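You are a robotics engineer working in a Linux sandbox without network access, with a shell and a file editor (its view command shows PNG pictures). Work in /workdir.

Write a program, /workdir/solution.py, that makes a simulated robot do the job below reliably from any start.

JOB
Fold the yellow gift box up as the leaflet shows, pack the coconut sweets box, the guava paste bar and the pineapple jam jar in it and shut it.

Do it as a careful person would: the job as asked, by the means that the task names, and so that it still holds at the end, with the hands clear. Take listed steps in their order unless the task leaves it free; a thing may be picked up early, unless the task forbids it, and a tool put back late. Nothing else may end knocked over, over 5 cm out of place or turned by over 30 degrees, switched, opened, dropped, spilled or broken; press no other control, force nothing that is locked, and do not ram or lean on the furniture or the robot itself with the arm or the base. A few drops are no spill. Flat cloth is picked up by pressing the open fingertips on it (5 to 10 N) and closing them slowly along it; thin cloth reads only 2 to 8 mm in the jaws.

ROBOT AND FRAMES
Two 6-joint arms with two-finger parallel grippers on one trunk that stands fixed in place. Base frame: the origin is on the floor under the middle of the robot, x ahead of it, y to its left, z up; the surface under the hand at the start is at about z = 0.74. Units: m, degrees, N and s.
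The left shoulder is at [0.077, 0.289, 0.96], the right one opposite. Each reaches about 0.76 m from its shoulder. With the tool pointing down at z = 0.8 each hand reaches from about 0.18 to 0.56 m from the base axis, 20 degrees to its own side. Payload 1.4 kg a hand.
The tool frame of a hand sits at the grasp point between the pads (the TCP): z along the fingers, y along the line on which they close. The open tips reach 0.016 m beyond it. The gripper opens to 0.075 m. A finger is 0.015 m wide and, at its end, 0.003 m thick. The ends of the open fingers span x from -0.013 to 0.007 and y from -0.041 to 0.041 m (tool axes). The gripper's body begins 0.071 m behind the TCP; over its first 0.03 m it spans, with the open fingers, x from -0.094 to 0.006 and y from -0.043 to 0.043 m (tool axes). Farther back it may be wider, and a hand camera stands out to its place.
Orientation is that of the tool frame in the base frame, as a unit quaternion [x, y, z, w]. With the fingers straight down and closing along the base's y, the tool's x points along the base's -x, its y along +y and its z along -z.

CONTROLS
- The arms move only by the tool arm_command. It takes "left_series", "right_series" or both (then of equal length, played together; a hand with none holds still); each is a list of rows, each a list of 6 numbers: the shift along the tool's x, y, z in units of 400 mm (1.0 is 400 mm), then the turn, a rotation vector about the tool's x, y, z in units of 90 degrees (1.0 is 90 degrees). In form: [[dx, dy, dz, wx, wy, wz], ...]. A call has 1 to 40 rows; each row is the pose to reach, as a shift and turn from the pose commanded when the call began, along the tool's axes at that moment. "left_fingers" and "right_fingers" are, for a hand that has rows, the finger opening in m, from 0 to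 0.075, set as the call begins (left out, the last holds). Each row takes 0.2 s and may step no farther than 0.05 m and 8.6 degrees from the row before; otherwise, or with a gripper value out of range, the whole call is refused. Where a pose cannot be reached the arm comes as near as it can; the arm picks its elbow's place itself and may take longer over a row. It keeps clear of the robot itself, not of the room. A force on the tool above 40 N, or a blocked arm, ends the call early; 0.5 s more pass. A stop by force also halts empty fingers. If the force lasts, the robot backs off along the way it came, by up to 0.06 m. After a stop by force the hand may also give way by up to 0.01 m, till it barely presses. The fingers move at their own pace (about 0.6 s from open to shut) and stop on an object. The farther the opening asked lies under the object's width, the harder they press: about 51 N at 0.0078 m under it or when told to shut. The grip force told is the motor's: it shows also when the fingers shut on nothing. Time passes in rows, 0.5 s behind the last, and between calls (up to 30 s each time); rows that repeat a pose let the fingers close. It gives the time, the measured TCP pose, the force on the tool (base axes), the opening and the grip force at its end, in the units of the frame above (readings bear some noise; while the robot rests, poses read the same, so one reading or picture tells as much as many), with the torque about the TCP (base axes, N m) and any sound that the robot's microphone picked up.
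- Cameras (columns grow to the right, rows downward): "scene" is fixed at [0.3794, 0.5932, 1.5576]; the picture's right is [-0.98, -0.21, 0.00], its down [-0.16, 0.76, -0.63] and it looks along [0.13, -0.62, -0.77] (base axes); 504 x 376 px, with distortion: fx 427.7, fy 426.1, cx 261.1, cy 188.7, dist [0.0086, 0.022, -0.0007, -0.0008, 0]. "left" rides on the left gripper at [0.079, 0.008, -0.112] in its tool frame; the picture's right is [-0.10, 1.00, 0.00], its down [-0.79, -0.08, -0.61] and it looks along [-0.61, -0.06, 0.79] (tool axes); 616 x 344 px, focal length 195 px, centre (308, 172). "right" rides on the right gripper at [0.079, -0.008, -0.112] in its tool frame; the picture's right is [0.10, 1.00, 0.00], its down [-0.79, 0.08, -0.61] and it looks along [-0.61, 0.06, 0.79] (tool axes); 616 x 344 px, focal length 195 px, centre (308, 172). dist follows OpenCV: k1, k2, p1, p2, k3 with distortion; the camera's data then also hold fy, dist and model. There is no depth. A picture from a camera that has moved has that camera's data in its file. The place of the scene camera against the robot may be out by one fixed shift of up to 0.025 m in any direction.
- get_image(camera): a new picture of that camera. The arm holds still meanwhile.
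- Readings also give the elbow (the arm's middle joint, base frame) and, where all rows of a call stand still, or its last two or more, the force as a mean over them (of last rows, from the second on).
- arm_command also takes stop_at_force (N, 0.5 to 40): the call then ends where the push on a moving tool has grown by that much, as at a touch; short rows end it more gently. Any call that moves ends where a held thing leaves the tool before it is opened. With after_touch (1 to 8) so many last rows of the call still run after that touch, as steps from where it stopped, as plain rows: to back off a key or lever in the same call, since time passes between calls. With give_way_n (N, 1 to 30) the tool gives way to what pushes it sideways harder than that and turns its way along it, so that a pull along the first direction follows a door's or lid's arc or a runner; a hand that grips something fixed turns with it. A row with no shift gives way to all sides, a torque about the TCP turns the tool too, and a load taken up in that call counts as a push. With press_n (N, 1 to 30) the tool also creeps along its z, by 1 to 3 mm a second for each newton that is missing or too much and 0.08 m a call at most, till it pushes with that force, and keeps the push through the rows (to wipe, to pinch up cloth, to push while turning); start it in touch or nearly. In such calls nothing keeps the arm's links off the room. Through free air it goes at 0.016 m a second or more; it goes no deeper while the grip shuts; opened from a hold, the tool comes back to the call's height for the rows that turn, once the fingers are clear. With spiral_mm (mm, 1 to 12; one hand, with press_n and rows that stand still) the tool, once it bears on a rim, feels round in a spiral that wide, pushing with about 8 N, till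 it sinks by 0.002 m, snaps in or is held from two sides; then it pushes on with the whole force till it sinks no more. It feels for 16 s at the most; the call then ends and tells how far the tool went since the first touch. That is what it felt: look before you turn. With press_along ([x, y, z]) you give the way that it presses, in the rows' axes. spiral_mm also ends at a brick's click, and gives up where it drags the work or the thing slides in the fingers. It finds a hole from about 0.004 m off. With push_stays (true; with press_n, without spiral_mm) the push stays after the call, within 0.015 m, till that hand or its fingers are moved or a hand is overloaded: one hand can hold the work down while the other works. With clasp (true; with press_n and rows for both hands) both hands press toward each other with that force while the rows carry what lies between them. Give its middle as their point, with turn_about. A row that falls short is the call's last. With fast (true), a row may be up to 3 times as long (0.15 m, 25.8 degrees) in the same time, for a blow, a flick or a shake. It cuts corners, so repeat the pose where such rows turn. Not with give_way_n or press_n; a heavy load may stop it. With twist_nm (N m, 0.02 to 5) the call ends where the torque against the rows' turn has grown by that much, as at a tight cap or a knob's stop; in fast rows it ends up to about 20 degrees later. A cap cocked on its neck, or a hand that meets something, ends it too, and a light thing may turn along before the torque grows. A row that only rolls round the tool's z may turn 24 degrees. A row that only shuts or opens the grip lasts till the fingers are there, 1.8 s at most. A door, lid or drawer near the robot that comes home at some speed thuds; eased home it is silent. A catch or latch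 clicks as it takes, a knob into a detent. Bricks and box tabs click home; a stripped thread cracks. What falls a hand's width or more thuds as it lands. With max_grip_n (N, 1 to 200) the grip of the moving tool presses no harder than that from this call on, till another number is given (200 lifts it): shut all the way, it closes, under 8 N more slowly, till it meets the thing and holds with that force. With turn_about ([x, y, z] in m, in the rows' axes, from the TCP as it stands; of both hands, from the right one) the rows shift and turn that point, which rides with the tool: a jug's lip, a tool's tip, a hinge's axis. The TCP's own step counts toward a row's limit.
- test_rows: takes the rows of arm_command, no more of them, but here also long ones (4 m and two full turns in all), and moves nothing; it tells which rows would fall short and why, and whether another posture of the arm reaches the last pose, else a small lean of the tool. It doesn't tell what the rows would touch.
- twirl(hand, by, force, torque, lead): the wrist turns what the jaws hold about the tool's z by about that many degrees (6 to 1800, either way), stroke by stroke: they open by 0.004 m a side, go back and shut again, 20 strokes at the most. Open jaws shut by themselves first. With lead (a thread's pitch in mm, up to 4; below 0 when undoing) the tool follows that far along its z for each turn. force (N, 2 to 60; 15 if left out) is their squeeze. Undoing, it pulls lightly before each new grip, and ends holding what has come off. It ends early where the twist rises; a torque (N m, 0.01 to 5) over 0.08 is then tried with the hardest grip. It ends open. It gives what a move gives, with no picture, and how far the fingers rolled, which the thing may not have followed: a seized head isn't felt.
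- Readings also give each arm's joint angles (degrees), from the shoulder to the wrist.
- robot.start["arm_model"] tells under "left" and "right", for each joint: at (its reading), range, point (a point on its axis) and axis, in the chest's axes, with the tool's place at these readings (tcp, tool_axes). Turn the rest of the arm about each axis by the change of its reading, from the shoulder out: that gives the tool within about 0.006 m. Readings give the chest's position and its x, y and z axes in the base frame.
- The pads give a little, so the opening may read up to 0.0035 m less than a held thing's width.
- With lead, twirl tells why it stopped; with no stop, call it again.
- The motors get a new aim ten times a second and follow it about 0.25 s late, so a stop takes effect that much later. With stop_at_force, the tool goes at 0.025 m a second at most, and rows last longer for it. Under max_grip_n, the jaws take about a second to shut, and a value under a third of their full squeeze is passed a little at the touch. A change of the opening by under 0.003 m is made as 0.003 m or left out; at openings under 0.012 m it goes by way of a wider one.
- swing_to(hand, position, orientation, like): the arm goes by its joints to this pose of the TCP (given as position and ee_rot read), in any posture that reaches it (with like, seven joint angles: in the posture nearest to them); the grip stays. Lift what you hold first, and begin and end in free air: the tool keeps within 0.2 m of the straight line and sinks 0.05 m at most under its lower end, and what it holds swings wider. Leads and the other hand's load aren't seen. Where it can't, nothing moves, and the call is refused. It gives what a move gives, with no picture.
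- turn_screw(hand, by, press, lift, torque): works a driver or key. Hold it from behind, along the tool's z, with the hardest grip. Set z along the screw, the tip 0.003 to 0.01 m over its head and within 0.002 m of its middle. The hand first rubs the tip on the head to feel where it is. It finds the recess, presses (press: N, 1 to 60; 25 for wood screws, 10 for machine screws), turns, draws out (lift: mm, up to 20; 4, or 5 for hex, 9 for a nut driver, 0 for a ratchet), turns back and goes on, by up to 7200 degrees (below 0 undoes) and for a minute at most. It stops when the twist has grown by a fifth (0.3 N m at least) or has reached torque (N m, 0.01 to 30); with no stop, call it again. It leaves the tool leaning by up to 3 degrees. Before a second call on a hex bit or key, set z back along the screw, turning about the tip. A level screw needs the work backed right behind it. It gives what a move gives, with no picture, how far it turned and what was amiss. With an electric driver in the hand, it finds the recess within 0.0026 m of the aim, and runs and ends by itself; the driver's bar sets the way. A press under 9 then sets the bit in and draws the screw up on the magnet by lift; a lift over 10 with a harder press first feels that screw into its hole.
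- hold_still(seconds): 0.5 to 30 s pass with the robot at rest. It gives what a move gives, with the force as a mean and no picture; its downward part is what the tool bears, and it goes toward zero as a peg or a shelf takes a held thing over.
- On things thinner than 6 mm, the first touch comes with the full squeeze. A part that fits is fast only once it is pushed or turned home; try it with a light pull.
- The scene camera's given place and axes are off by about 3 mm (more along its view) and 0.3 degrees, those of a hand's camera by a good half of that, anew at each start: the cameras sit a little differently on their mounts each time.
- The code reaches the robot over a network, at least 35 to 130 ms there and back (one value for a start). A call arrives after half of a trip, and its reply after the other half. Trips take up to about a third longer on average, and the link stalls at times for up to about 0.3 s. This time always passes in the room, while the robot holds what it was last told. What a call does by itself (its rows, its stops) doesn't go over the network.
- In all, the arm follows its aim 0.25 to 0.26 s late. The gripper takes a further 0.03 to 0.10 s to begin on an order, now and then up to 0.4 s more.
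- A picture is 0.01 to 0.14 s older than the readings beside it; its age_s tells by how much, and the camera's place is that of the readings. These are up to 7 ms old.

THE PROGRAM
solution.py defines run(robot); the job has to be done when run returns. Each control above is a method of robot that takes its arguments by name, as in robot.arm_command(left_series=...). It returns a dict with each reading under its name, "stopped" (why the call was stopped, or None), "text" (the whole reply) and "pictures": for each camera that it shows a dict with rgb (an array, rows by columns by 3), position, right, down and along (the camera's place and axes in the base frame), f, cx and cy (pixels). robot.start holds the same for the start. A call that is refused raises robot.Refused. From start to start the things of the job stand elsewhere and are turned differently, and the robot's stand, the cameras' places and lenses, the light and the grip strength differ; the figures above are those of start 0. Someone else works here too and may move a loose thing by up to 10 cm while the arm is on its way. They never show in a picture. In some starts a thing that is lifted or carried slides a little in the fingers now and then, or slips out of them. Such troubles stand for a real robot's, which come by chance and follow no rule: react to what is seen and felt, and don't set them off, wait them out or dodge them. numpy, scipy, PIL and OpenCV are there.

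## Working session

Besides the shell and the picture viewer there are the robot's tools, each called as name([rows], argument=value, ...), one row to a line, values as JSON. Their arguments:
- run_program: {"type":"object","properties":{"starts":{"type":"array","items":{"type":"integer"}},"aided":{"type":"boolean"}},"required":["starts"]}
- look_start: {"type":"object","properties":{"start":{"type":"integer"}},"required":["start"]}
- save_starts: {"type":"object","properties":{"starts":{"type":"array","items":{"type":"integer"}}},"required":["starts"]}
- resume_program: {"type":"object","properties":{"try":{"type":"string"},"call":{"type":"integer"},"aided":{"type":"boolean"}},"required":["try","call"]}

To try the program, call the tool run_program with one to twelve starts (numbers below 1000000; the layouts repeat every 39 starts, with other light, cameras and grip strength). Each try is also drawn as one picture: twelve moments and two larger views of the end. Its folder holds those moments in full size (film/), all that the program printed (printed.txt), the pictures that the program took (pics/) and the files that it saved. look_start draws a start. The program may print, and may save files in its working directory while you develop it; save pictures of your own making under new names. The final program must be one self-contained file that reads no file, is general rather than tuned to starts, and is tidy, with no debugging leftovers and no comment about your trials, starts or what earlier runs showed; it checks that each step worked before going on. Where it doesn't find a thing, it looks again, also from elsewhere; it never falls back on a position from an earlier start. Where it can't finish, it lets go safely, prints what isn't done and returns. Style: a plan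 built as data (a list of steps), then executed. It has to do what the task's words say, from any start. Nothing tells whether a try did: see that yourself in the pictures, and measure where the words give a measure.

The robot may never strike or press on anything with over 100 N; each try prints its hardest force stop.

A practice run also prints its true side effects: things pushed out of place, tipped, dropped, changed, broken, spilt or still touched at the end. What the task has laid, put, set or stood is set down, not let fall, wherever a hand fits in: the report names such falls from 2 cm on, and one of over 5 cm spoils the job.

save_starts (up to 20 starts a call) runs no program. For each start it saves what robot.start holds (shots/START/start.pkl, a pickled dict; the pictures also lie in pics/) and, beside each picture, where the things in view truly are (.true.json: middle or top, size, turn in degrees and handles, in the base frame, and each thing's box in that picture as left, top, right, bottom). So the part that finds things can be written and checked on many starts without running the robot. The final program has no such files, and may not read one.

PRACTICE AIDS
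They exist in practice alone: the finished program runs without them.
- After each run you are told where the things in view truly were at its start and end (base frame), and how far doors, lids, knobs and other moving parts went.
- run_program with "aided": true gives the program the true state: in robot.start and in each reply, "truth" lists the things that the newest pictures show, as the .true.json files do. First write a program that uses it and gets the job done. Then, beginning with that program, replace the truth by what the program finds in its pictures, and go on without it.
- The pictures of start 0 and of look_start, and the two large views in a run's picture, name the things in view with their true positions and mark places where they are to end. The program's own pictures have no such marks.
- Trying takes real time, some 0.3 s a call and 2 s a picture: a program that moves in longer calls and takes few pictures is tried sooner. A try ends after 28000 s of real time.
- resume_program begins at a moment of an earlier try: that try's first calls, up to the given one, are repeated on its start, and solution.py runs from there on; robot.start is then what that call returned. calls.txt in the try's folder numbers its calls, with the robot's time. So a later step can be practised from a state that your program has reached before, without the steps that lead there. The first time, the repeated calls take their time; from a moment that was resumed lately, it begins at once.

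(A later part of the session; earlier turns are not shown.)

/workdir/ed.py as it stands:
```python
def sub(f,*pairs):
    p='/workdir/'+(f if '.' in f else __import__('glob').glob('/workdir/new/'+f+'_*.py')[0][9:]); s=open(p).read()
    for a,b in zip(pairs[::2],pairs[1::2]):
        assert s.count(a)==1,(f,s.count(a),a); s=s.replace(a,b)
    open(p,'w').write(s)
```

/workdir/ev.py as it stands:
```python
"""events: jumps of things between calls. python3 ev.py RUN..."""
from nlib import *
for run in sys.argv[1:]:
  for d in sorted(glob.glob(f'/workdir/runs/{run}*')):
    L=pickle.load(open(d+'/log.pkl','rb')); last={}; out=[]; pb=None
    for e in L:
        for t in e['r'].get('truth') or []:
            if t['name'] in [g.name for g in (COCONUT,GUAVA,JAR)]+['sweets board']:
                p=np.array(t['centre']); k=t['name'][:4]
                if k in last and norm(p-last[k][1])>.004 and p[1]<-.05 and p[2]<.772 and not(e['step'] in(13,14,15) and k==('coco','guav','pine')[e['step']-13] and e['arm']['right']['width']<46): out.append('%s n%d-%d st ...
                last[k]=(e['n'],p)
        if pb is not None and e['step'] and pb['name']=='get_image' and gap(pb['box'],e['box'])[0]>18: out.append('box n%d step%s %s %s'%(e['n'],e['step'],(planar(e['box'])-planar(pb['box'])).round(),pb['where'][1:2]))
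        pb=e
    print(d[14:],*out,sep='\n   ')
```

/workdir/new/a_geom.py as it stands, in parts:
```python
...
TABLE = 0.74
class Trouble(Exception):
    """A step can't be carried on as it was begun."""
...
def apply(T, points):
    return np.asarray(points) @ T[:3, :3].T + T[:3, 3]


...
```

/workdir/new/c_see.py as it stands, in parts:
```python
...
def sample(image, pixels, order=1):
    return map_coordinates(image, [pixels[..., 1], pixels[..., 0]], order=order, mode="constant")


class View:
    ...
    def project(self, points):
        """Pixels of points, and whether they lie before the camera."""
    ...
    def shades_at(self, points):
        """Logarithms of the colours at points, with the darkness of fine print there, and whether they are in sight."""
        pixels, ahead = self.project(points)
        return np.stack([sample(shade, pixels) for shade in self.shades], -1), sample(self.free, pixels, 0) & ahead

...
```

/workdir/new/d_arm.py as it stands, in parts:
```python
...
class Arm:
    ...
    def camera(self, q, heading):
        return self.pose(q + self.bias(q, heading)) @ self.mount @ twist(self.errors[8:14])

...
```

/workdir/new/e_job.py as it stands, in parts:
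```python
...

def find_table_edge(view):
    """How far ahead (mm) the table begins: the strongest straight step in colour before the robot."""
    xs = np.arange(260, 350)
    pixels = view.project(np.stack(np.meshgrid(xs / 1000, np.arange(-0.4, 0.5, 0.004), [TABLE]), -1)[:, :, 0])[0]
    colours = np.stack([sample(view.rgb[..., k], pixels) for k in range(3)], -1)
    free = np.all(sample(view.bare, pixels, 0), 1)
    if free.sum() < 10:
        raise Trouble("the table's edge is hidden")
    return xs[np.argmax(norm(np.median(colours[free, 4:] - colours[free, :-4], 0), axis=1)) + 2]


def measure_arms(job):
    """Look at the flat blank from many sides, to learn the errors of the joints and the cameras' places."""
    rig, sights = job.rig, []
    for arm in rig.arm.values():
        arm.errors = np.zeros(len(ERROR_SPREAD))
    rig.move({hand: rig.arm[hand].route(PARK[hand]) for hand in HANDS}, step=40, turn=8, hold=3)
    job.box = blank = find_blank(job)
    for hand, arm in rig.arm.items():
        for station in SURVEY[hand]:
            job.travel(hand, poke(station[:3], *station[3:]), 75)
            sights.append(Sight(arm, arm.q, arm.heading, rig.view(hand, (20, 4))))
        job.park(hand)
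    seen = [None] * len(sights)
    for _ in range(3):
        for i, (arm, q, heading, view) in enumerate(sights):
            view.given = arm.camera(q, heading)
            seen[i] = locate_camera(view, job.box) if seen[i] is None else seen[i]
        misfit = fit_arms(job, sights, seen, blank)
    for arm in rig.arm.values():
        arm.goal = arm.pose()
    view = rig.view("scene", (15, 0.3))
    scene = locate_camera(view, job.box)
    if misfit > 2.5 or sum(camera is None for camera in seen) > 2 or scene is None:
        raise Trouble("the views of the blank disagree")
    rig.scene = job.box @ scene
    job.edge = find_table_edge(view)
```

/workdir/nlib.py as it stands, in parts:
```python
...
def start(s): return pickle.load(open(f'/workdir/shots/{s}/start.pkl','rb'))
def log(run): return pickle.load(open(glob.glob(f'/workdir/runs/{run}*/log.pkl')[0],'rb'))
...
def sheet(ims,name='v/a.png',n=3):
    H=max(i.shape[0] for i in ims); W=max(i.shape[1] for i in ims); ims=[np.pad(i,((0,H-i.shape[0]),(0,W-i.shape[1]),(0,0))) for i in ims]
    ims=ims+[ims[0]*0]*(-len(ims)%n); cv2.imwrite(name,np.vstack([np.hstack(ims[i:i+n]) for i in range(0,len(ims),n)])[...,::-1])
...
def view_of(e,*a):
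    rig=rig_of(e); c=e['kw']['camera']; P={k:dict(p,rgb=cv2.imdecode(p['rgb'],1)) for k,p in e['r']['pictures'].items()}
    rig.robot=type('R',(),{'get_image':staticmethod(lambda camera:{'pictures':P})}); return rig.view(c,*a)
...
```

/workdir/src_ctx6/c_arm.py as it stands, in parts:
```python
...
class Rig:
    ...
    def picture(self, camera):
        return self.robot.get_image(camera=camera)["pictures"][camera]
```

run_program(starts=[120,121,122,123,125,126], aided=true)

```text
start 120: the program ran to its end; ended at 1010 s after 623 calls; force stops 0; side effects: none; picture: runs/083_start120/film.png
truly, at the start (base frame, m): yellow gift box middle [0.44, 0.102, 0.741], turned -97.0 degrees; coconut sweets box middle [0.6, -0.194, 0.765], turned -86.0 degrees; yellow gift box inside top [0.444, 0.101, 0.743], turned -97.0 degrees; guava paste bar middle [0.515, -0.196, 0.762], turned -86.0 degrees; pineapple jam jar middle [0.433, -0.198, 0.769], turned -89.0 degrees; yellow gift box right inner wall middle [0.419, -0.078, 0.741], turned to 0.0 degrees (shut 90.0, open 0.0); yellow gift box right front ear middle [0.346, -0.007, 0.741], turned to -0.0 degrees (shut 90.0, open 0.0); yellow gift box right wall top middle [0.422, -0.05, 0.741], turned to 0.0 degrees (shut 90.0, open 0.0); yellow gift box front wall middle [0.359, 0.112, 0.741], turned to 0.0 degrees (shut 90.0, open 0.0); yellow gift box right outer wall middle [0.426, -0.021, 0.741], turned to -0.0 degrees (shut 90.0, open 0.0); yellow gift box left front ear middle [0.374, 0.23, 0.741], turned to -0.0 degrees (shut 90.0, open 0.0); sweets board middle [0.515, -0.196, 0.745], turned -89.0 degrees; yellow gift box right back ear middle [0.506, -0.026, 0.741], turned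 to 0.0 degrees (shut 90.0, open 0.0); yellow gift box left outer wall middle [0.455, 0.225, 0.741], turned to -0.0 degrees (shut 90.0, open 0.0); yellow gift box left wall top middle [0.459, 0.254, 0.741], turned to 0.0 degrees (shut 90.0, open 0.0); yellow gift box back wall middle [0.522, 0.092, 0.741], turned to -0.0 degrees (shut 90.0, open 0.0)
truly, at the end (base frame, m): yellow gift box left wall top middle [0.354, 0.186, 0.793], turned to 81.0 degrees (shut 90.0, open 0.0); yellow gift box left outer wall middle [0.351, 0.188, 0.767], turned to 89.5 degrees (shut 90.0, open 0.0); yellow gift box left lid wing middle [0.358, 0.179, 0.773], turned to 88.7 degrees (shut 90.0, open 0.0); yellow gift box left inner wall middle [0.356, 0.183, 0.769], turned to 98.1 degrees (shut 90.0, open 0.0); sweets board middle [0.515, -0.196, 0.745], turned -89.0 degrees; yellow gift box lid middle [0.42, 0.117, 0.792], turned to 89.3 degrees (shut 90.0, open 0.0); yellow gift box tuck flap middle [0.381, 0.079, 0.769], turned to 90.2 degrees (shut 90.0, open 0.0); yellow gift box front wall middle [0.378, 0.077, 0.767], turned to 88.9 degrees (shut 90.0, open 0.0); yellow gift box right wall top middle [0.485, 0.048, 0.793], turned to 80.6 degrees (shut 90.0, open 0.0); yellow gift box right outer wall middle [0.488, 0.046, 0.767], turned to 89.5 degrees (shut 90.0, open 0.0)
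truly, parts that move: yellow gift box right inner wall turns from 90 (shut) to 0 (open) degrees: 0 at the start, 0 to 108.7 on the way, 98.5 at the end; yellow gift box right front ear turns from 90 (shut) to 0 (open) degrees: -0 at the start, -0 to 155.9 on the way, 89.5 at the end; yellow gift box right wall top turns from 90 (shut) to 0 (open) degrees: 0 at the start, 0 to 99 on the way, 80.6 at the end; yellow gift box front wall turns from 90 (shut) to 0 (open) degrees: 0 at the start, 0 to 96.4 on the way, 88.9 at the end; yellow gift box right outer wall turns from 90 (shut) to 0 (open) degrees: -0 at the start, -0.6 to 90.5 on the way, 89.5 at the end; yellow gift box left front ear turns from 90 (shut) to 0 (open) degrees: -0 at the start, -0 to 155.2 on the way, 89.5 at the end; yellow gift box right back ear turns from 90 (shut) to 0 (open) degrees: 0 at the start, -22.7 to 153.2 on the way, 89.5 at the end; yellow gift box left outer wall turns from 90 (shut) to 0 (open) degrees: -0 at the start, -0 to 90.5 on the way, 89.5 at the end
measure the arms: the table's edge is hidden
0 FAIL n37 t90 (440,101,-6) 
END 623 1009.2 front89 lid89 tuck90 Lo90 Lt81 Li98 Lw89 Ro90 Rt81

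start 121: the program ran to its end; ended at 938 s after 606 calls; force stops 0; side effects: none; picture: runs/083_start121/film.png
truly, at the start (base frame, m): yellow gift box middle [0.494, 0.11, 0.741], turned -69.0 degrees; coconut sweets box middle [0.615, -0.249, 0.765], turned -102.0 degrees; yellow gift box inside top [0.498, 0.112, 0.743], turned -69.0 degrees; guava paste bar middle [0.533, -0.227, 0.762], turned -102.0 degrees; pineapple jam jar middle [0.453, -0.206, 0.769], turned -105.0 degrees; yellow gift box left front ear middle [0.376, 0.194, 0.741], turned to -0.0 degrees (shut 90.0, open 0.0); yellow gift box front wall middle [0.417, 0.081, 0.741], turned to 0.0 degrees (shut 90.0, open 0.0); yellow gift box left outer wall middle [0.45, 0.226, 0.741], turned to -0.0 degrees (shut 90.0, open 0.0); yellow gift box left wall top middle [0.44, 0.253, 0.741], turned to 0.0 degrees (shut 90.0, open 0.0); yellow gift box left inner wall middle [0.43, 0.28, 0.741], turned to 0.0 degrees (shut 90.0, open 0.0); sweets board middle [0.533, -0.227, 0.745], turned -105.0 degrees; yellow gift box right front ear middle [0.461, -0.03, 0.741], turned to -0.0 degrees (shut 90.0, open 0.0); yellow gift box left back ear middle [0.527, 0.251, 0.741], turned to 0.0 degrees (shut 90.0, open 0.0); yellow gift box right outer wall middle [0.538, -0.006, 0.741], turned to -0.0 degrees (shut 90.0, open 0.0); yellow gift box back wall middle [0.571, 0.139, 0.741], turned to -0.0 degrees (shut 90.0, open 0.0); yellow gift box right inner wall middle [0.558, -0.059, 0.741], turned to 0.0 degrees (shut 90.0, open 0.0)
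truly, at the end (base frame, m): yellow gift box left wall top middle [0.345, 0.186, 0.793], turned to 81.7 degrees (shut 90.0, open 0.0); yellow gift box left outer wall middle [0.343, 0.189, 0.767], turned to 89.5 degrees (shut 90.0, open 0.0); yellow gift box left lid wing middle [0.35, 0.18, 0.774], turned to 88.6 degrees (shut 90.0, open 0.0); yellow gift box left inner wall middle [0.348, 0.184, 0.768], turned to 97.5 degrees (shut 90.0, open 0.0); sweets board middle [0.533, -0.227, 0.745], turned -105.0 degrees; yellow gift box lid middle [0.412, 0.119, 0.793], turned to 88.2 degrees (shut 90.0, open 0.0); yellow gift box back wall middle [0.452, 0.158, 0.767], turned to 91.5 degrees (shut 90.0, open 0.0); yellow gift box tuck flap middle [0.374, 0.08, 0.771], turned to 91.3 degrees (shut 90.0, open 0.0); yellow gift box front wall middle [0.371, 0.078, 0.767], turned to 89.0 degrees (shut 90.0, open 0.0); yellow gift box right wall top middle [0.479, 0.05, 0.793], turned to 82.5 degrees (shut 90.0, open 0.0); yellow gift box right lid wing middle [0.472, 0.055, 0.774], turned to 88.6 degrees (shut 90.0, open 0.0); yellow gift box right outer wall middle [0.481, 0.048, 0.767], turned to 89.5 degrees (shut 90.0, open 0.0); yellow gift box right inner wall middle [0.476, 0.053, 0.768], turned to 96.6 degrees (shut 90.0, open 0.0)
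truly, parts that move: yellow gift box left front ear turns from 90 (shut) to 0 (open) degrees: -0 at the start, -0 to 159.2 on the way, 89.5 at the end; yellow gift box front wall turns from 90 (shut) to 0 (open) degrees: 0 at the start, 0 to 95.1 on the way, 89 at the end; yellow gift box left outer wall turns from 90 (shut) to 0 (open) degrees: -0 at the start, -0 to 90.5 on the way, 89.5 at the end; yellow gift box left wall top turns from 90 (shut) to 0 (open) degrees: 0 at the start, 0 to 98.5 on the way, 81.7 at the end; yellow gift box left inner wall turns from 90 (shut) to 0 (open) degrees: 0 at the start, 0 to 108.3 on the way, 97.5 at the end; yellow gift box right front ear turns from 90 (shut) to 0 (open) degrees: -0 at the start, -0 to 151 on the way, 89.5 at the end; yellow gift box left back ear turns from 90 (shut) to 0 (open) degrees: 0 at the start, -28 to 146.4 on the way, 89.5 at the end; yellow gift box right outer wall turns from 90 (shut) to 0 (open) degrees: -0 at the start, -0.5 to 90.5 on the way, 89.5 at the end
END 606 937.2 front89 back92 lid88 tuck91 Lo90 Lt82 Li98 Lw89 Ro90 Rt82 Ri97 Rw89

start 122: the program ran to its end; ended at 912 s after 598 calls; force stops 0; side effects: none; picture: runs/083_start122/film.png
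truly, at the start (base frame, m): yellow gift box middle [0.481, 0.155, 0.741], turned -67.0 degrees; coconut sweets box middle [0.566, -0.196, 0.765], turned -74.0 degrees; yellow gift box inside top [0.485, 0.156, 0.743], turned -67.0 degrees; guava paste bar middle [0.483, -0.215, 0.762], turned -74.0 degrees; pineapple jam jar middle [0.403, -0.234, 0.769], turned -77.0 degrees; yellow gift box front wall middle [0.406, 0.123, 0.741], turned to 0.0 degrees (shut 90.0, open 0.0); sweets board middle [0.483, -0.215, 0.745], turned -77.0 degrees; yellow gift box left front ear middle [0.36, 0.234, 0.741], turned to -0.0 degrees (shut 90.0, open 0.0); yellow gift box right front ear middle [0.453, 0.013, 0.741], turned to -0.0 degrees (shut 90.0, open 0.0); yellow gift box left outer wall middle [0.433, 0.269, 0.741], turned to -0.0 degrees (shut 90.0, open 0.0); yellow gift box right outer wall middle [0.529, 0.04, 0.741], turned to -0.0 degrees (shut 90.0, open 0.0); yellow gift box left wall top middle [0.422, 0.296, 0.741], turned to 0.0 degrees (shut 90.0, open 0.0); yellow gift box right wall top middle [0.54, 0.014, 0.741], turned to 0.0 degrees (shut 90.0, open 0.0); yellow gift box left inner wall middle [0.411, 0.322, 0.741], turned to 0.0 degrees (shut 90.0, open 0.0); yellow gift box back wall middle [0.557, 0.186, 0.741], turned to -0.0 degrees (shut 90.0, open 0.0); yellow gift box right inner wall middle [0.551, -0.012, 0.741], turned to 0.0 degrees (shut 90.0, open 0.0)
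truly, at the end (base frame, m): yellow gift box left wall top middle [0.357, 0.189, 0.793], turned to 81.0 degrees (shut 90.0, open 0.0); yellow gift box left outer wall middle [0.355, 0.191, 0.767], turned to 89.5 degrees (shut 90.0, open 0.0); yellow gift box left lid wing middle [0.362, 0.182, 0.772], turned to 88.7 degrees (shut 90.0, open 0.0); yellow gift box left inner wall middle [0.36, 0.186, 0.769], turned to 98.1 degrees (shut 90.0, open 0.0); sweets board middle [0.483, -0.215, 0.745], turned -77.0 degrees; yellow gift box lid middle [0.422, 0.119, 0.791], turned to 90.3 degrees (shut 90.0, open 0.0); yellow gift box tuck flap middle [0.382, 0.082, 0.767], turned to 89.2 degrees (shut 90.0, open 0.0); yellow gift box front wall middle [0.38, 0.08, 0.767], turned to 88.9 degrees (shut 90.0, open 0.0); yellow gift box right wall top middle [0.486, 0.048, 0.793], turned to 80.5 degrees (shut 90.0, open 0.0); yellow gift box right outer wall middle [0.488, 0.046, 0.767], turned to 89.5 degrees (shut 90.0, open 0.0); yellow gift box right inner wall middle [0.484, 0.051, 0.769], turned to 98.6 degrees (shut 90.0, open 0.0)
truly, parts that move: yellow gift box front wall turns from 90 (shut) to 0 (open) degrees: 0 at the start, 0 to 95.8 on the way, 88.9 at the end; yellow gift box left front ear turns from 90 (shut) to 0 (open) degrees: -0 at the start, -0 to 160.7 on the way, 89.5 at the end; yellow gift box right front ear turns from 90 (shut) to 0 (open) degrees: -0 at the start, -0 to 154.1 on the way, 89.5 at the end; yellow gift box left outer wall turns from 90 (shut) to 0 (open) degrees: -0 at the start, -0 to 90.5 on the way, 89.5 at the end; yellow gift box right outer wall turns from 90 (shut) to 0 (open) degrees: -0 at the start, -0.6 to 90.5 on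 the way, 89.5 at the end; yellow gift box left wall top turns from 90 (shut) to 0 (open) degrees: 0 at the start, 0 to 98.2 on the way, 81 at the end; yellow gift box right wall top turns from 90 (shut) to 0 (open) degrees: 0 at the start, 0 to 98.8 on the way, 80.5 at the end; yellow gift box left inner wall turns from 90 (shut) to 0 (open) degrees: 0 at the start, 0 to 110.8 on the way, 98.1 at the end
END 598 912.1 front89 lid90 tuck89 Lo90 Lt81 Li98 Lw89 Ro90 Rt80 Ri99

start 123: the program ran to its end; ended at 661 s after 416 calls; force stops 1, the hardest at 40 N; side effects: none; picture: runs/083_start123/film.png
truly, at the start (base frame, m): yellow gift box middle [0.48, 0.069, 0.741], turned -105.0 degrees; coconut sweets box middle [0.566, -0.212, 0.765], turned -77.0 degrees; yellow gift box inside top [0.484, 0.068, 0.743], turned -105.0 degrees; guava paste bar middle [0.483, -0.228, 0.762], turned -77.0 degrees; pineapple jam jar middle [0.402, -0.243, 0.769], turned -80.0 degrees; yellow gift box right inner wall middle [0.432, -0.106, 0.741], turned to 0.0 degrees (shut 90.0, open 0.0); yellow gift box right front ear middle [0.371, -0.025, 0.741], turned to -0.0 degrees (shut 90.0, open 0.0); yellow gift box front wall middle [0.402, 0.09, 0.741], turned to 0.0 degrees (shut 90.0, open 0.0); sweets board middle [0.483, -0.228, 0.745], turned -80.0 degrees; yellow gift box right wall top middle [0.44, -0.079, 0.741], turned to 0.0 degrees (shut 90.0, open 0.0); yellow gift box right outer wall middle [0.447, -0.051, 0.741], turned to -0.0 degrees (shut 90.0, open 0.0); yellow gift box right back ear middle [0.526, -0.068, 0.741], turned to 0.0 degrees (shut 90.0, open 0.0); yellow gift box left front ear middle [0.434, 0.205, 0.741],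 turned to -0.0 degrees (shut 90.0, open 0.0); yellow gift box left outer wall middle [0.513, 0.188, 0.741], turned to -0.0 degrees (shut 90.0, open 0.0); yellow gift box right lid wing middle [0.61, -0.077, 0.741], turned to 0.0 degrees (shut 90.0, open 0.0); yellow gift box back wall middle [0.56, 0.047, 0.741], turned to -0.0 degrees (shut 90.0, open 0.0)
truly, at the end (base frame, m): yellow gift box middle [0.454, 0.169, 0.741], turned -80.0 degrees; coconut sweets box middle [0.566, -0.212, 0.765], turned -77.0 degrees; yellow gift box inside top [0.458, 0.17, 0.743], turned -80.0 degrees; guava paste bar middle [0.483, -0.228, 0.762], turned -77.0 degrees; pineapple jam jar middle [0.402, -0.243, 0.769], turned -80.0 degrees; yellow gift box left inner wall middle [0.424, 0.332, 0.789], turned to 17.7 degrees (shut 90.0, open 0.0); yellow gift box left front ear middle [0.388, 0.253, 0.775], turned to 90.8 degrees (shut 90.0, open 0.0); yellow gift box left wall top middle [0.428, 0.311, 0.77], turned to -4.5 degrees (shut 90.0, open 0.0); yellow gift box left outer wall middle [0.432, 0.287, 0.755], turned to 32.0 degrees (shut 90.0, open 0.0); yellow gift box left lid wing middle [0.513, 0.287, 0.847], turned to 1.2 degrees (shut 90.0, open 0.0); sweets board middle [0.483, -0.228, 0.745], turned -80.0 degrees; yellow gift box left back ear middle [0.474, 0.27, 0.77], turned to 88.6 degrees (shut 90.0, open 0.0); yellow gift box front wall middle [0.384, 0.156, 0.762], turned to 55.8 degrees (shut 90.0, open 0.0); yellow gift box tuck flap middle [0.548, 0.186, 0.92], turned to 0.9 degrees (shut 90.0, open 0.0); yellow gift box lid middle [0.532, 0.183, 0.845], turned to -0.4 degrees (shut 90.0, open 0.0); yellow gift box back wall middle [0.515, 0.18, 0.767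], turned to 78.0 degrees (shut 90.0, open 0.0)
truly, parts that move: yellow gift box right inner wall turns from 90 (shut) to 0 (open) degrees: 0 at the start, 0 to 2 on the way, 1.1 at the end; yellow gift box right front ear turns from 90 (shut) to 0 (open) degrees: -0 at the start, -0 to 158.3 on the way, 90.2 at the end; yellow gift box front wall turns from 90 (shut) to 0 (open) degrees: 0 at the start, 0 to 96.3 on the way, 55.8 at the end; yellow gift box right wall top turns from 90 (shut) to 0 (open) degrees: 0 at the start, 0 to 2.4 on the way, 0.9 at the end; yellow gift box right outer wall turns from 90 (shut) to 0 (open) degrees: -0 at the start, -0.7 to 7.6 on the way, 0.8 at the end; yellow gift box right back ear turns from 90 (shut) to 0 (open) degrees: 0 at the start, -21.4 to 153.6 on the way, 89.1 at the end; yellow gift box left front ear turns from 90 (shut) to 0 (open) degrees: -0 at the start, -0 to 157.7 on the way, 90.8 at the end; yellow gift box left outer wall turns from 90 (shut) to 0 (open) degrees: -0 at the start, -0 to 90.5 on the way, 32 at the end
lock the left wall: the move was stopped: stopped in row 2 (left hand): the force on the tool passed its limit at 40 N (the readings are from after the stop); the commanded pose is now the measured one
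10 FAIL n307 t495 (447,158,6) front82 back85 Lfe90 Lbe90 Lo90 Lt70 Li107
lock the left wall: the tabs did not click
10 FAIL n345 t546 (451,162,8) front58 back84 Lfe89 Lo50 Lt52 Li58
lock the left wall: the box can't be made out
10 FAIL n416 t660 (453,169,10) front56 Lbe89 Lo32 Lt-4 Li18

start 125: the program ran to its end; ended at 266 s after 111 calls; force stops 0; side effects: none; picture: runs/083_start125/film.png
truly, at the start (base frame, m): yellow gift box middle [0.459, 0.046, 0.741], turned -62.0 degrees; coconut sweets box middle [0.563, -0.251, 0.765], turned -102.0 degrees; yellow gift box inside top [0.463, 0.048, 0.743], turned -62.0 degrees; guava paste bar middle [0.481, -0.229, 0.762], turned -102.0 degrees; pineapple jam jar middle [0.402, -0.207, 0.769], turned -105.0 degrees; sweets board middle [0.481, -0.229, 0.745], turned -105.0 degrees; yellow gift box right front ear middle [0.443, -0.097, 0.741], turned to -0.0 degrees (shut 90.0, open 0.0); yellow gift box left front ear middle [0.332, 0.114, 0.741], turned to -0.0 degrees (shut 90.0, open 0.0); yellow gift box front wall middle [0.387, 0.008, 0.741], turned to 0.0 degrees (shut 90.0, open 0.0); yellow gift box right wall top middle [0.53, -0.089, 0.741], turned to 0.0 degrees (shut 90.0, open 0.0); yellow gift box right inner wall middle [0.544, -0.114, 0.741], turned to 0.0 degrees (shut 90.0, open 0.0); yellow gift box right outer wall middle [0.517, -0.064, 0.741], turned to -0.0 degrees (shut 90.0, open 0.0); yellow gift box left outer wall middle [0.401, 0.156, 0.741], turned to -0.0 degrees (shut 90.0, open 0.0); yellow gift box left wall top middle [0.388, 0.181, 0.741], turned to 0.0 degrees (shut 90.0, open 0.0); yellow gift box left inner wall middle [0.375, 0.206, 0.741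], turned to 0.0 degrees (shut 90.0, open 0.0); yellow gift box left back ear middle [0.475, 0.19, 0.741], turned to 0.0 degrees (shut 90.0, open 0.0)
truly, at the end (base frame, m): yellow gift box middle [0.459, 0.046, 0.741], turned -62.0 degrees; coconut sweets box middle [0.563, -0.251, 0.765], turned -102.0 degrees; yellow gift box inside top [0.463, 0.048, 0.743], turned -62.0 degrees; guava paste bar middle [0.481, -0.229, 0.762], turned -102.0 degrees; pineapple jam jar middle [0.402, -0.207, 0.769], turned -105.0 degrees; sweets board middle [0.481, -0.229, 0.745], turned -105.0 degrees; yellow gift box left inner wall middle [0.375, 0.206, 0.741], turned to 0.0 degrees (shut 90.0, open 0.0); yellow gift box right front ear middle [0.443, -0.097, 0.741], turned to -0.0 degrees (shut 90.0, open 0.0); yellow gift box left wall top middle [0.388, 0.181, 0.741], turned to 0.0 degrees (shut 90.0, open 0.0); yellow gift box left outer wall middle [0.401, 0.156, 0.741], turned to -0.0 degrees (shut 90.0, open 0.0); yellow gift box left front ear middle [0.332, 0.114, 0.741], turned to -0.0 degrees (shut 90.0, open 0.0); yellow gift box front wall middle [0.387, 0.008, 0.741], turned to 0.0 degrees (shut 90.0, open 0.0); yellow gift box right inner wall middle [0.544, -0.114, 0.741], turned to 0.0 degrees (shut 90.0, open 0.0); yellow gift box left back ear middle [0.475, 0.19, 0.741], turned to 0.0 degrees (shut 90.0, open 0.0); yellow gift box right wall top middle [0.53, -0.089, 0.741], turned to 0.0 degrees (shut 90.0, open 0.0); yellow gift box right outer wall middle [0.517, -0.064, 0.741], turned to -0.0 degrees (shut 90.0, open 0.0)
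truly, parts that move: yellow gift box right front ear turns from 90 (shut) to 0 (open) degrees: -0 at the start, -0 to -0 on the way, -0 at the end; yellow gift box left front ear turns from 90 (shut) to 0 (open) degrees: -0 at the start, -0 to -0 on the way, -0 at the end; yellow gift box front wall turns from 90 (shut) to 0 (open) degrees: 0 at the start, 0 to 0 on the way, 0 at the end; yellow gift box right wall top turns from 90 (shut) to 0 (open) degrees: 0 at the start, 0 to 0 on the way, 0 at the end; yellow gift box right inner wall turns from 90 (shut) to 0 (open) degrees: 0 at the start, 0 to 0 on the way, 0 at the end; yellow gift box right outer wall turns from 90 (shut) to 0 (open) degrees: -0 at the start, -0 to -0 on the way, -0 at the end; yellow gift box left outer wall turns from 90 (shut) to 0 (open) degrees: -0 at the start, -0 to -0 on the way, -0 at the end; yellow gift box left wall top turns from 90 (shut) to 0 (open) degrees: 0 at the start, 0 to 0 on the way, 0 at the end
measure the arms: the table's edge is hidden
0 FAIL n37 t90 (458,46,27) 
measure the arms: the table's edge is hidden
0 FAIL n74 t178 (458,46,27) 
measure the arms: the table's edge is hidden
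0 FAIL n111 t265 (458,46,27)

start 126: the program ran to its end; ended at 921 s after 597 calls; force stops 0; side effects: none; picture: runs/083_start126/film.png
truly, at the start (base frame, m): yellow gift box middle [0.483, 0.131, 0.741], turned -88.0 degrees; coconut sweets box middle [0.582, -0.184, 0.765], turned -68.0 degrees; yellow gift box inside top [0.487, 0.131, 0.743], turned -88.0 degrees; guava paste bar middle [0.502, -0.211, 0.762], turned -68.0 degrees; pineapple jam jar middle [0.424, -0.237, 0.769], turned -71.0 degrees; sweets board middle [0.502, -0.211, 0.745], turned -71.0 degrees; yellow gift box front wall middle [0.401, 0.128, 0.741], turned to 0.0 degrees (shut 90.0, open 0.0); yellow gift box right front ear middle [0.406, 0.009, 0.741], turned to -0.0 degrees (shut 90.0, open 0.0); yellow gift box right inner wall middle [0.488, -0.05, 0.741], turned to 0.0 degrees (shut 90.0, open 0.0); yellow gift box right wall top middle [0.487, -0.022, 0.741], turned to 0.0 degrees (shut 90.0, open 0.0); yellow gift box left front ear middle [0.398, 0.248, 0.741], turned to -0.0 degrees (shut 90.0, open 0.0); yellow gift box right outer wall middle [0.486, 0.007, 0.741], turned to -0.0 degrees (shut 90.0, open 0.0); yellow gift box left outer wall middle [0.479, 0.255, 0.741], turned to -0.0 degrees (shut 90.0, open 0.0); yellow gift box right back ear middle [0.567, 0.014, 0.741], turned to 0.0 degrees (shut 90.0, open 0.0); yellow gift box left wall top middle [0.478, 0.284, 0.741], turned to 0.0 degrees (shut 90.0, open 0.0); yellow gift box back wall middle [0.565, 0.133, 0.741], turned to -0.0 degrees (shut 90.0, open 0.0)
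truly, at the end (base frame, m): yellow gift box left wall top middle [0.346, 0.193, 0.793], turned to 80.4 degrees (shut 90.0, open 0.0); yellow gift box left outer wall middle [0.344, 0.195, 0.767], turned to 89.5 degrees (shut 90.0, open 0.0); yellow gift box left inner wall middle [0.349, 0.19, 0.769], turned to 98.7 degrees (shut 90.0, open 0.0); sweets board middle [0.502, -0.211, 0.745], turned -71.0 degrees; yellow gift box lid middle [0.412, 0.124, 0.79], turned to 90.9 degrees (shut 90.0, open 0.0); yellow gift box back wall middle [0.452, 0.162, 0.767], turned to 91.5 degrees (shut 90.0, open 0.0); yellow gift box front wall middle [0.371, 0.085, 0.767], turned to 89.0 degrees (shut 90.0, open 0.0); yellow gift box right wall top middle [0.478, 0.055, 0.793], turned to 81.1 degrees (shut 90.0, open 0.0); yellow gift box right outer wall middle [0.48, 0.053, 0.767], turned to 89.5 degrees (shut 90.0, open 0.0); yellow gift box right inner wall middle [0.475, 0.058, 0.769], turned to 98.0 degrees (shut 90.0, open 0.0)
truly, parts that move: yellow gift box front wall turns from 90 (shut) to 0 (open) degrees: 0 at the start, 0 to 95.4 on the way, 89 at the end; yellow gift box right front ear turns from 90 (shut) to 0 (open) degrees: -0 at the start, -0 to 158 on the way, 89.5 at the end; yellow gift box right inner wall turns from 90 (shut) to 0 (open) degrees: 0 at the start, 0 to 109.4 on the way, 98 at the end; yellow gift box right wall top turns from 90 (shut) to 0 (open) degrees: 0 at the start, 0 to 99.1 on the way, 81.1 at the end; yellow gift box left front ear turns from 90 (shut) to 0 (open) degrees: -0 at the start, -0 to 160.6 on the way, 89.5 at the end; yellow gift box right outer wall turns from 90 (shut) to 0 (open) degrees: -0 at the start,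 -0.6 to 90.5 on the way, 89.5 at the end; yellow gift box left outer wall turns from 90 (shut) to 0 (open) degrees: -0 at the start, -0 to 90.5 on the way, 89.5 at the end; yellow gift box right back ear turns from 90 (shut) to 0 (open) degrees: 0 at the start, -30.7 to 152.4 on the way, 89.5 at the end
END 597 920.9 front89 back92 lid91 Lo90 Lt80 Li99 Ro90 Rt81 Ri98
```

```bash
cd /workdir; python3 tr.py 083_start123 284 345 back,Lo,Lt,Li | cut -c1-150; python3 ev.py 083
cat > /tmp/edge.py <<'E'
from nlib import *
ims=[]
for run in ('083_start125','083_start120','083_start121'):
    L=log(run); e=[e for e in L if e['step']==0 and e['name']=='get_image' and e['kw']['camera']=='scene'][1]
    v=view_of(e); im=v.picture['rgb'].copy(); im[v.card]=(255,255,0); im[~v.free]//=2; ims+=[v.picture['rgb'],im]
sheet(ims,n=2)
E
PYTHONPATH=. python3 /tmp/edge.py
```

```text
284 lock_side:1142:1114 l(-17,120,77)e(-2,-1,0)a1 w11.8 box+4,-1,+0 Lo82 Lt2 Li2  
285 lock_side:1142:1114 l(-18,102,74)e(-3,1,-1)a1 w23.8 box+4,-1,+0 Lo90 Lt11 Li8  
286 lock_side:1142:1114 l(-17,92,66)e(-2,-3,0)a1 w36.0 box+4,-1,+0 Lo90 Lt31 Li13  
287 lock_side:1142:1114 l(-17,87,54)e(-2,-2,0)a1 w46.2 box+4,-1,+0 Lo90 Lt51 Li12  
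288 lock_side:1142:1119 l(-18,87,36)e(-3,0,-5)a1 w49.3 box+4,-1,+0 back86 Lo90 Lt80 Li11  
289 lock_side:1142:1119 l(-17,88,30)e(-2,3,-5)a1 w42.9 box+4,-1,+0 back86 Lo90 Lt98 Li12  
290 lock_side:1142:1119 l(-17,88,28)e(-2,3,-1)a1 w39.1 box+4,-1,+0 back86 Lo90 Lt99 Li20  
291 lock_side:1142:1119 l(-17,89,23)e(-2,3,-2)a1 w33.0 box+4,-1,+0 back86 Lo90 Lt99 Li39  
292 lock_side:1142:1119 l(-16,91,19)e(-1,2,-1)a1 w25.6 box+3,-1,+0 back86 Lo90 Lt99 Li55  
293 lock_side:1142:1121 l(-17,88,8)e(-2,-7,3)a2 w26.6 box+3,-1,+0 back86 Lo90 Lt98 Li59  
294 lock_side:1142:1122 l(-17,88,8)e(-2,-6,3)a2 w26.0 box+4,-1,-1 back86 Lo90 Lt98 Li61  
295 lock_side:1142:1123 l(-16,95,9)e(-1,0,-2)a0 w8.5 box+4,-1,-1 back86 Lo90 Lt70 Li110  
296 lock_side:1142:1126 box+3,-1,+0 back86 Lo90 Lt70 Li110  
297 lock_side:1142:1126 box+3,-1,+0 back86 Lo90 Lt70 Li110  
298 lock_side:1142:1126 box+4,-1,-1 back86 Lo90 Lt70 Li110  
299 lock_side:1142:1129 l(-20,96,3)e(-5,1,-1)a1 w18.4 box+4,-1,-1 back86 Lo90 Lt70 Li108  stopped in row 2 (left hand): 
300 lock_side:1142:1129 box+4,-1,-1 back86 Lo90 Lt70 Li108  
301 withdraw:804 l(-19,100,4)e(0,4,0)a1 w30.4 box+4,-1,-1 Lo90 Lt70 Li108  
302 withdraw:805 l(-35,96,82)e(2,0,2)a0 w30.4 box+4,-1,-1 Lo90 Lt70 Li108  
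303 withdraw:807:684 l(-137,200,197)e(0,-1,2)a1 w30.4 box+4,-1,-1 back86 Lt70 Li107  
304 withdraw:802:771 r(-69,-58,28)e(0,2,5)a0 w2.7 box-3,+3,+1 z13 t13 back86 Lt70 Li107  
305 withdraw:802:772 r(-72,-60,21)e(-3,0,-2)a0 w37.6 box-7,+3,+2 back85 Lt70 Li107  
306 withdraw:802:774 r(-80,-58,85)e(-2,0,-4)a0 w37.6 box-7,+3,+2 back85 Lt70  
307 withdraw:807:684 r(-159,-376,191)e(-1,-1,1)a0 w37.6 box-7,+3,+2 back85 Lo90 Lt70 Li107  
308 hold:790:741 r(-82,-55,87)e(-4,3,-2)a1 w37.6 box-7,+3,+2 back85 Lt70  
312 hold:790:743 r(-73,-58,57)e(-1,0,-3)a0 w37.6 box+1,+1,+0 back85 Li107  
313 hold:790:744 r(-68,-59,22)e(-6,-1,-3)a1 w37.6 box+1,+1,+0 back85 Li107  
314 hold:790:746 r(-64,-58,24)e(-2,0,-2)a0 w2.2 box+0,+0,+0 z7 t5 back85 Li107  
315 hold:792:751 r(-52,-56,28)e(5,2,2)a2 w2.4 box+8,+2,+1 z3 t2 back85 Li107  
316 hold:794 box+6,+1,+0 back85 Li107  
317 lock_side:1145:680 l(-19,89,81)e(-4,0,-4)a1 w0.0 box+6,+1,+0 Lo90 Lt70 Li107  
321 lock_side:1156 l(-22,83,55)e(-7,0,-3)a1 w0.0 box+3,-1,+0 Lo90 Lt70 Li106  
322 lock_side:1157 l(-20,84,47)e(-5,1,2)a1 w0.0 box+3,-1,+0 back85 Lo90 Lt71 Li106  
323 lock_side:1145:680 l(-14,88,85)e(1,0,0)a0 w0.0 box+2,+0,+0 Lo90 Lt70 Li106  
327 lock_side:1156 l(-20,82,55)e(-5,-1,-3)a1 w0.0 box+3,-1,+0 Lo90 Lt70 Li106  
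328 lock_side:1157 l(-20,84,47)e(-5,1,2)a1 w0.0 box+3,-1,+0 back85 Lo90 Lt70 Li106  
329 lock_side:1145:680 l(-14,88,86)e(1,0,1)a1 w0.0 box+1,+1,+0 Lo90 Lt70 Li106  
333 lock_side:1156 l(-19,84,55)e(-4,1,-3)a1 w0.0 box+3,-1,+0 Lo90 Lt70 Li106  
334 lock_side:1157 l(-19,84,47)e(-4,1,2)a1 w0.0 box+3,-1,+0 back85 Lo90 Lt70 Li106  
335 lock_side:1145:680 l(-15,89,85)e(0,1,0)a1 w0.0 box+1,+1,+0 Lo90 Lt70 Li105  
339 withdraw:804 l(-13,87,84)e(-1,1,-1)a0 w0.0 box+3,-1,+0 Lo90 Lt70 Li105  
340 withdraw:805 l(-30,117,150)e(1,1,1)a1 w0.0 box+3,-1,+0 back85 Lo90 Lt70 Li105  
341 withdraw:807:684 l(-120,199,195)e(-1,0,0)a0 w0.0 box+3,-1,+0 back85 Li63  
342 withdraw:802:771 box+3,-2,-1 back85 Li63  
343 withdraw:802:772 r(-62,-62,21)e(-4,0,-5)a1 w38.4 box+7,-1,+1 back84 Li58  
344 withdraw:802:774 r(-61,-57,86)e(-2,1,-6)a1 w38.4 box+7,-1,+1 back84 Li58  
345 withdraw:807:684 r(-168,-375,193)e(0,0,3)a0 w38.4 box+7,-1,+1 back84 Lo50 Lt52 Li58  
083_start120
   box n187 step4 [-1. 24. -2.] [('look', 1451)]
083_start121
   box n163 step4 [ 1. 19. -1.] [('look', 1451)]
083_start122
   box n44 step1 [21.  1.  1.] [('look', 1451)]
083_start123
   box n150 step4 [ 3. 23. -2.] [('look', 1451)]
083_start125
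083_start126
   coco n394-395 step13 [5. 2. 0.]Traceback (most recent call last):
  File "/tmp/edge.py", line 1, in <module>
    from nlib import *
  File "/workdir/nlib.py", line 3, in <module>
    for _f in sorted(glob.glob('/workdir/new/*.py')): exec(compile(open(_f).read(),_f,'exec'))
                                                      ~~~~^^^^^^^^^^^^^^^^^^^^^^^^^^^^^^^^^^^^
  File "/workdir/new/a_geom.py", line 9, in <module>
    import cv2
ModuleNotFoundError: No module named 'cv2'
```

View /workdir/v/a.png

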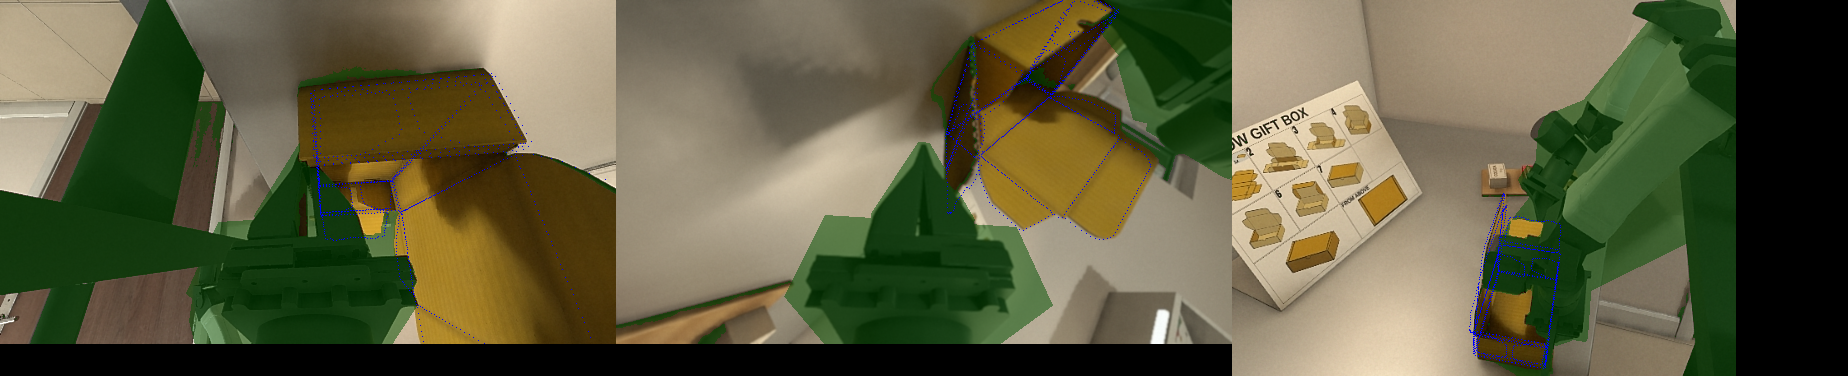

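```bash
cd /workdir && cp /tmp/edge.py edge9.py && python3 edge9.py
```

```text
(no output)
```

View /workdir/v/a.png

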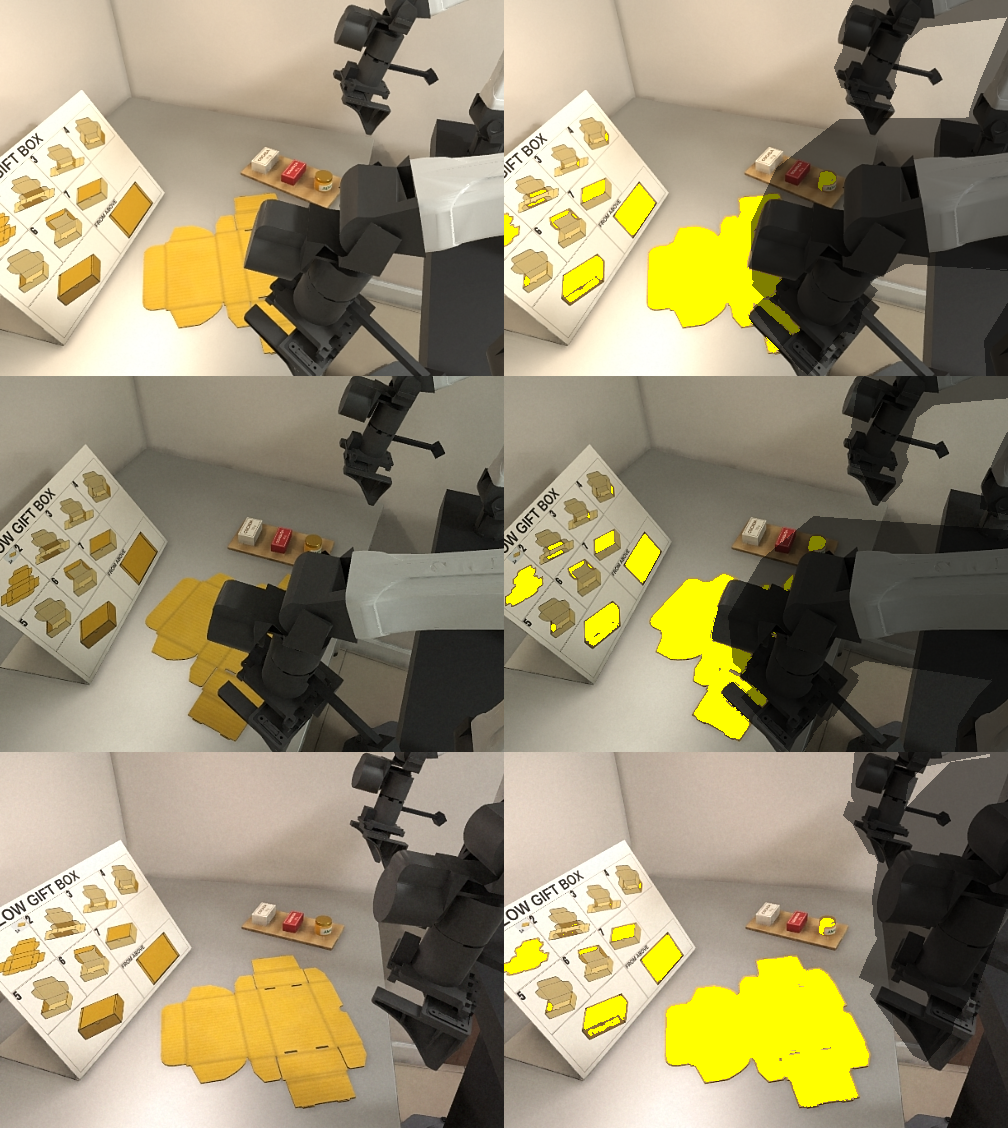

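```bash
cd /workdir && cat > edge9.py <<'E'
from nlib import *
for run in ('083_start125','083_start120','083_start121'):
    L=log(run); S=[e for e in L if e['step']==0 and e['name']=='get_image' and e['kw']['camera']=='scene']
    print(run,[e['n'] for e in S],S[0]['r']['pictures']['scene']['position'])
    for e in L[:40]:
        if 'left_joint angles' in e['r'] and e['name']!='get_image' and e['n']<22: print('  ',e['n'],np.round(e['r']['left_joint angles']),np.round(e['r']['left_position'],3),e['r']['stopped'])
E
python3 edge9.py
```

```text
083_start125 [2, 31, 39, 68, 76, 105] [0.3  0.64 1.45]
   1 [ -9.  -6.   0. 116.  61.  85. -29.] [0.3  0.35 0.95] None
   3 [ 16. -26.   0. 140.  37.  78. -92.] [0.33 0.23 0.94] None
   5 [ 56.  31.   0. 110.  50. 149.   2.] [0.34 0.14 0.89] None
   7 [ 28.  52.   0.  53.  62. 111.  96.] [0.54 0.06 0.89] None
   9 [ 15.  -4.   0. 154. -30.  86.  98.] [0.42 0.15 0.93] None
   11 [ 7. 51.  0. 60. 73. 40.  5.] [0.46 0.12 0.92] None
   13 [-31.  32.   0. 123.  62.  32.  49.] [0.33 0.27 0.9 ] None
   15 [ -9.  -6.   0. 116.  62.  85. -29.] [0.3  0.35 0.95] None
   16 [ -9.  -6.   0. 116.  62.  85. -29.] [0.3  0.35 0.95] None
   18 [ -9.  -6.   0. 116.  62.  85. -29.] [0.3  0.35 0.95] None
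   20 [ -9.  -6.   0. 116.  62.  85. -29.] [0.3  0.35 0.95] None
083_start120 [2, 31, 39, 68] [0.26 0.61 1.5 ]
   1 [ -9.  -6.   0. 116.  61.  85. -29.] [0.3  0.35 0.95] None
   3 [ 16. -25.   0. 140.  37.  78. -91.] [0.32 0.23 0.94] None
   5 [ 56.  31.   0. 109.  50. 149.   2.] [0.34 0.14 0.89] None
   7 [ 28.  51.   0.  53.  62. 111.  96.] [0.55 0.06 0.89] None
   9 [ 15.  -4.   0. 153. -29.  86.  98.] [0.42 0.14 0.93] None
   11 [ 6. 51.  0. 60. 73. 40.  5.] [0.46 0.12 0.92] None
   13 [-31.  33.   0. 122.  62.  32.  48.] [0.33 0.27 0.9 ] None
   15 [ -9.  -6.   0. 116.  61.  86. -29.] [0.3  0.35 0.95] None
   16 [ -9.  -6.   0. 116.  61.  86. -29.] [0.3  0.35 0.95] None
   18 [ -9.  -6.   0. 116.  61.  86. -29.] [0.3  0.35 0.95] None
   20 [ -9.  -6.   0. 116.  61.  86. -29.] [0.3  0.35 0.95] None
083_start121 [2, 31] [0.44 0.75 1.32]
   1 [ -9.  -6.   0. 116.  61.  85. -29.] [0.3  0.35 0.95] None
   3 [ 16. -26.   0. 140.  37.  78. -92.] [0.33 0.23 0.94] None
   5 [ 56.  31.   0. 109.  50. 149.   1.] [0.34 0.14 0.89] None
   7 [ 28.  52.   0.  52.  63. 111.  96.] [0.55 0.06 0.88] None
   9 [ 15.  -4.   0. 154. -30.  86.  98.] [0.42 0.14 0.93] None
   11 [ 7. 51.  0. 60. 72. 40.  5.] [0.46 0.12 0.92] None
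   13 [-31.  32.   0. 123.  62.  32.  49.] [0.33 0.27 0.9 ] None
   15 [ -9.  -7.   0. 116.  61.  85. -29.] [0.3  0.35 0.95] None
   16 [ -9.  -7.   0. 116.  61.  85. -29.] [0.3  0.35 0.95] None
   18 [ -9.  -7.   0. 116.  61.  85. -29.] [0.3  0.35 0.95] None
   20 [ -9.  -7.   0. 116.  61.  85. -29.] [0.3  0.35 0.95] None
```

```bash
cd /workdir && python3 - <<'E'
from ed import sub
sub('e','''def find_table_edge(view):
    """How far ahead (mm) the table begins: the strongest straight step in colour before the robot."""
    xs = np.arange(260, 350)
    pixels = view.project(np.stack(np.meshgrid(xs / 1000, np.arange(-0.4, 0.5, 0.004), [TABLE]), -1)[:, :, 0])[0]
    colours = np.stack([sample(view.rgb[..., k], pixels) for k in range(3)], -1)
    free = np.all(sample(view.bare, pixels, 0), 1)
    if free.sum() < 10:
        raise Trouble("the table's edge is hidden")
    return xs[np.argmax(norm(np.median(colours[free, 4:] - colours[free, :-4], 0), axis=1)) + 2]
''','''def find_table_edge(views):
    """How far ahead (mm) the table begins: the straight step in colour on which most views agree."""
    xs, steps = np.arange(260, 350), []
    points = np.stack(np.meshgrid(xs / 1000, np.arange(-0.4, 0.5, 0.004), [TABLE]), -1)[:, :, 0]
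    for view in views:
        shades, seen = view.shades_at(points)
        shades = shades[np.all(seen & sample(view.bare, view.project(points)[0], 0), 1), :, :3]
        if len(shades) >= 10:
            steps.append(norm(np.median(shades[:, 4:] - shades[:, :-4], 0), axis=1))
    if not steps:
        raise Trouble("the table's edge is hidden")
    return xs[np.argmax(np.sum(np.sqrt(steps), 0)) + 2]
''','''    job.edge = find_table_edge(view)
''','''    for arm, q, heading, other in sights:
        other.T = arm.camera(q, heading)
    job.edge = find_table_edge([view] + [sight.view for sight in sights])
''')
E
cat > edge9.py <<'E'
from nlib import *
P=np.array([start(k)['pictures']['scene']['position'] for k in range(39)]); print(P.min(0),P.max(0))
for d in sorted(glob.glob('runs/08[123]*')):
    L=pickle.load(open(d+'/log.pkl','rb')); S=[e for e in L if e['step']==0 and e['name']=='get_image']; F=next((e for e in L if e['step']==1),None)
    if F is None: continue
    S=S[-13:]; V=[]
    for e in S:
        e=dict(e,scene=F['scene'],arm={h:dict(a,errors=F['arm'][h]['errors']) for h,a in e['arm'].items()}); V.append(view_of(e))
    def f(v):
        try: return int(find_table_edge(v))
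        except Trouble: return 0
    g=apply(F['gauge'],(.305,.1,.74))[0]*1000
    print(d[5:],'true %.0f'%g,'all',f(V),'hands',f(V[:-1]),[f([v]) for v in V])
E
python3 edge9.py
```

```text
[-0.32 -0.33  1.31] [0.5  1.42 1.78]
081_start41 true 311 all 310 hands 310 [309, 309, 318, 0, 0, 308, 0, 303, 311, 0, 310, 311, 314]
081_start56 true 307 all 308 hands 308 [309, 0, 305, 0, 310, 310, 0, 309, 312, 0, 300, 308, 306]
081_start71 true 305 all 305 hands 305 [306, 294, 307, 0, 0, 304, 0, 305, 309, 0, 304, 310, 306]
081_start77 true 299 all 299 hands 299 [300, 297, 299, 295, 0, 301, 0, 304, 303, 0, 299, 298, 293]
082_start117 true 302 all 294 hands 293 [296, 0, 310, 0, 293, 294, 0, 294, 301, 0, 307, 311, 295]
082_start118 true 304 all 304 hands 305 [305, 0, 307, 0, 0, 306, 0, 300, 307, 0, 304, 303, 302]
082_start139 true 309 all 307 hands 307 [308, 306, 315, 0, 0, 308, 0, 301, 311, 0, 306, 308, 305]
082_start155 true 298 all 300 hands 300 [302, 296, 298, 296, 0, 299, 0, 304, 301, 0, 300, 298, 299]
083_start120 true 302 all 304 hands 304 [305, 0, 302, 0, 0, 307, 0, 305, 302, 0, 299, 298, 303]
083_start121 true 307 all 309 hands 309 [308, 305, 310, 0, 0, 308, 0, 308, 313, 0, 308, 305, 310]
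083_start122 true 297 all 299 hands 299 [299, 295, 297, 0, 302, 299, 0, 299, 303, 0, 294, 297, 283]
083_start123 true 305 all 304 hands 304 [306, 303, 303, 0, 0, 306, 0, 307, 310, 0, 307, 305, 305]
083_start126 true 308 all 309 hands 309 [310, 307, 308, 0, 0, 312, 0, 309, 313, 0, 308, 309, 307]
```

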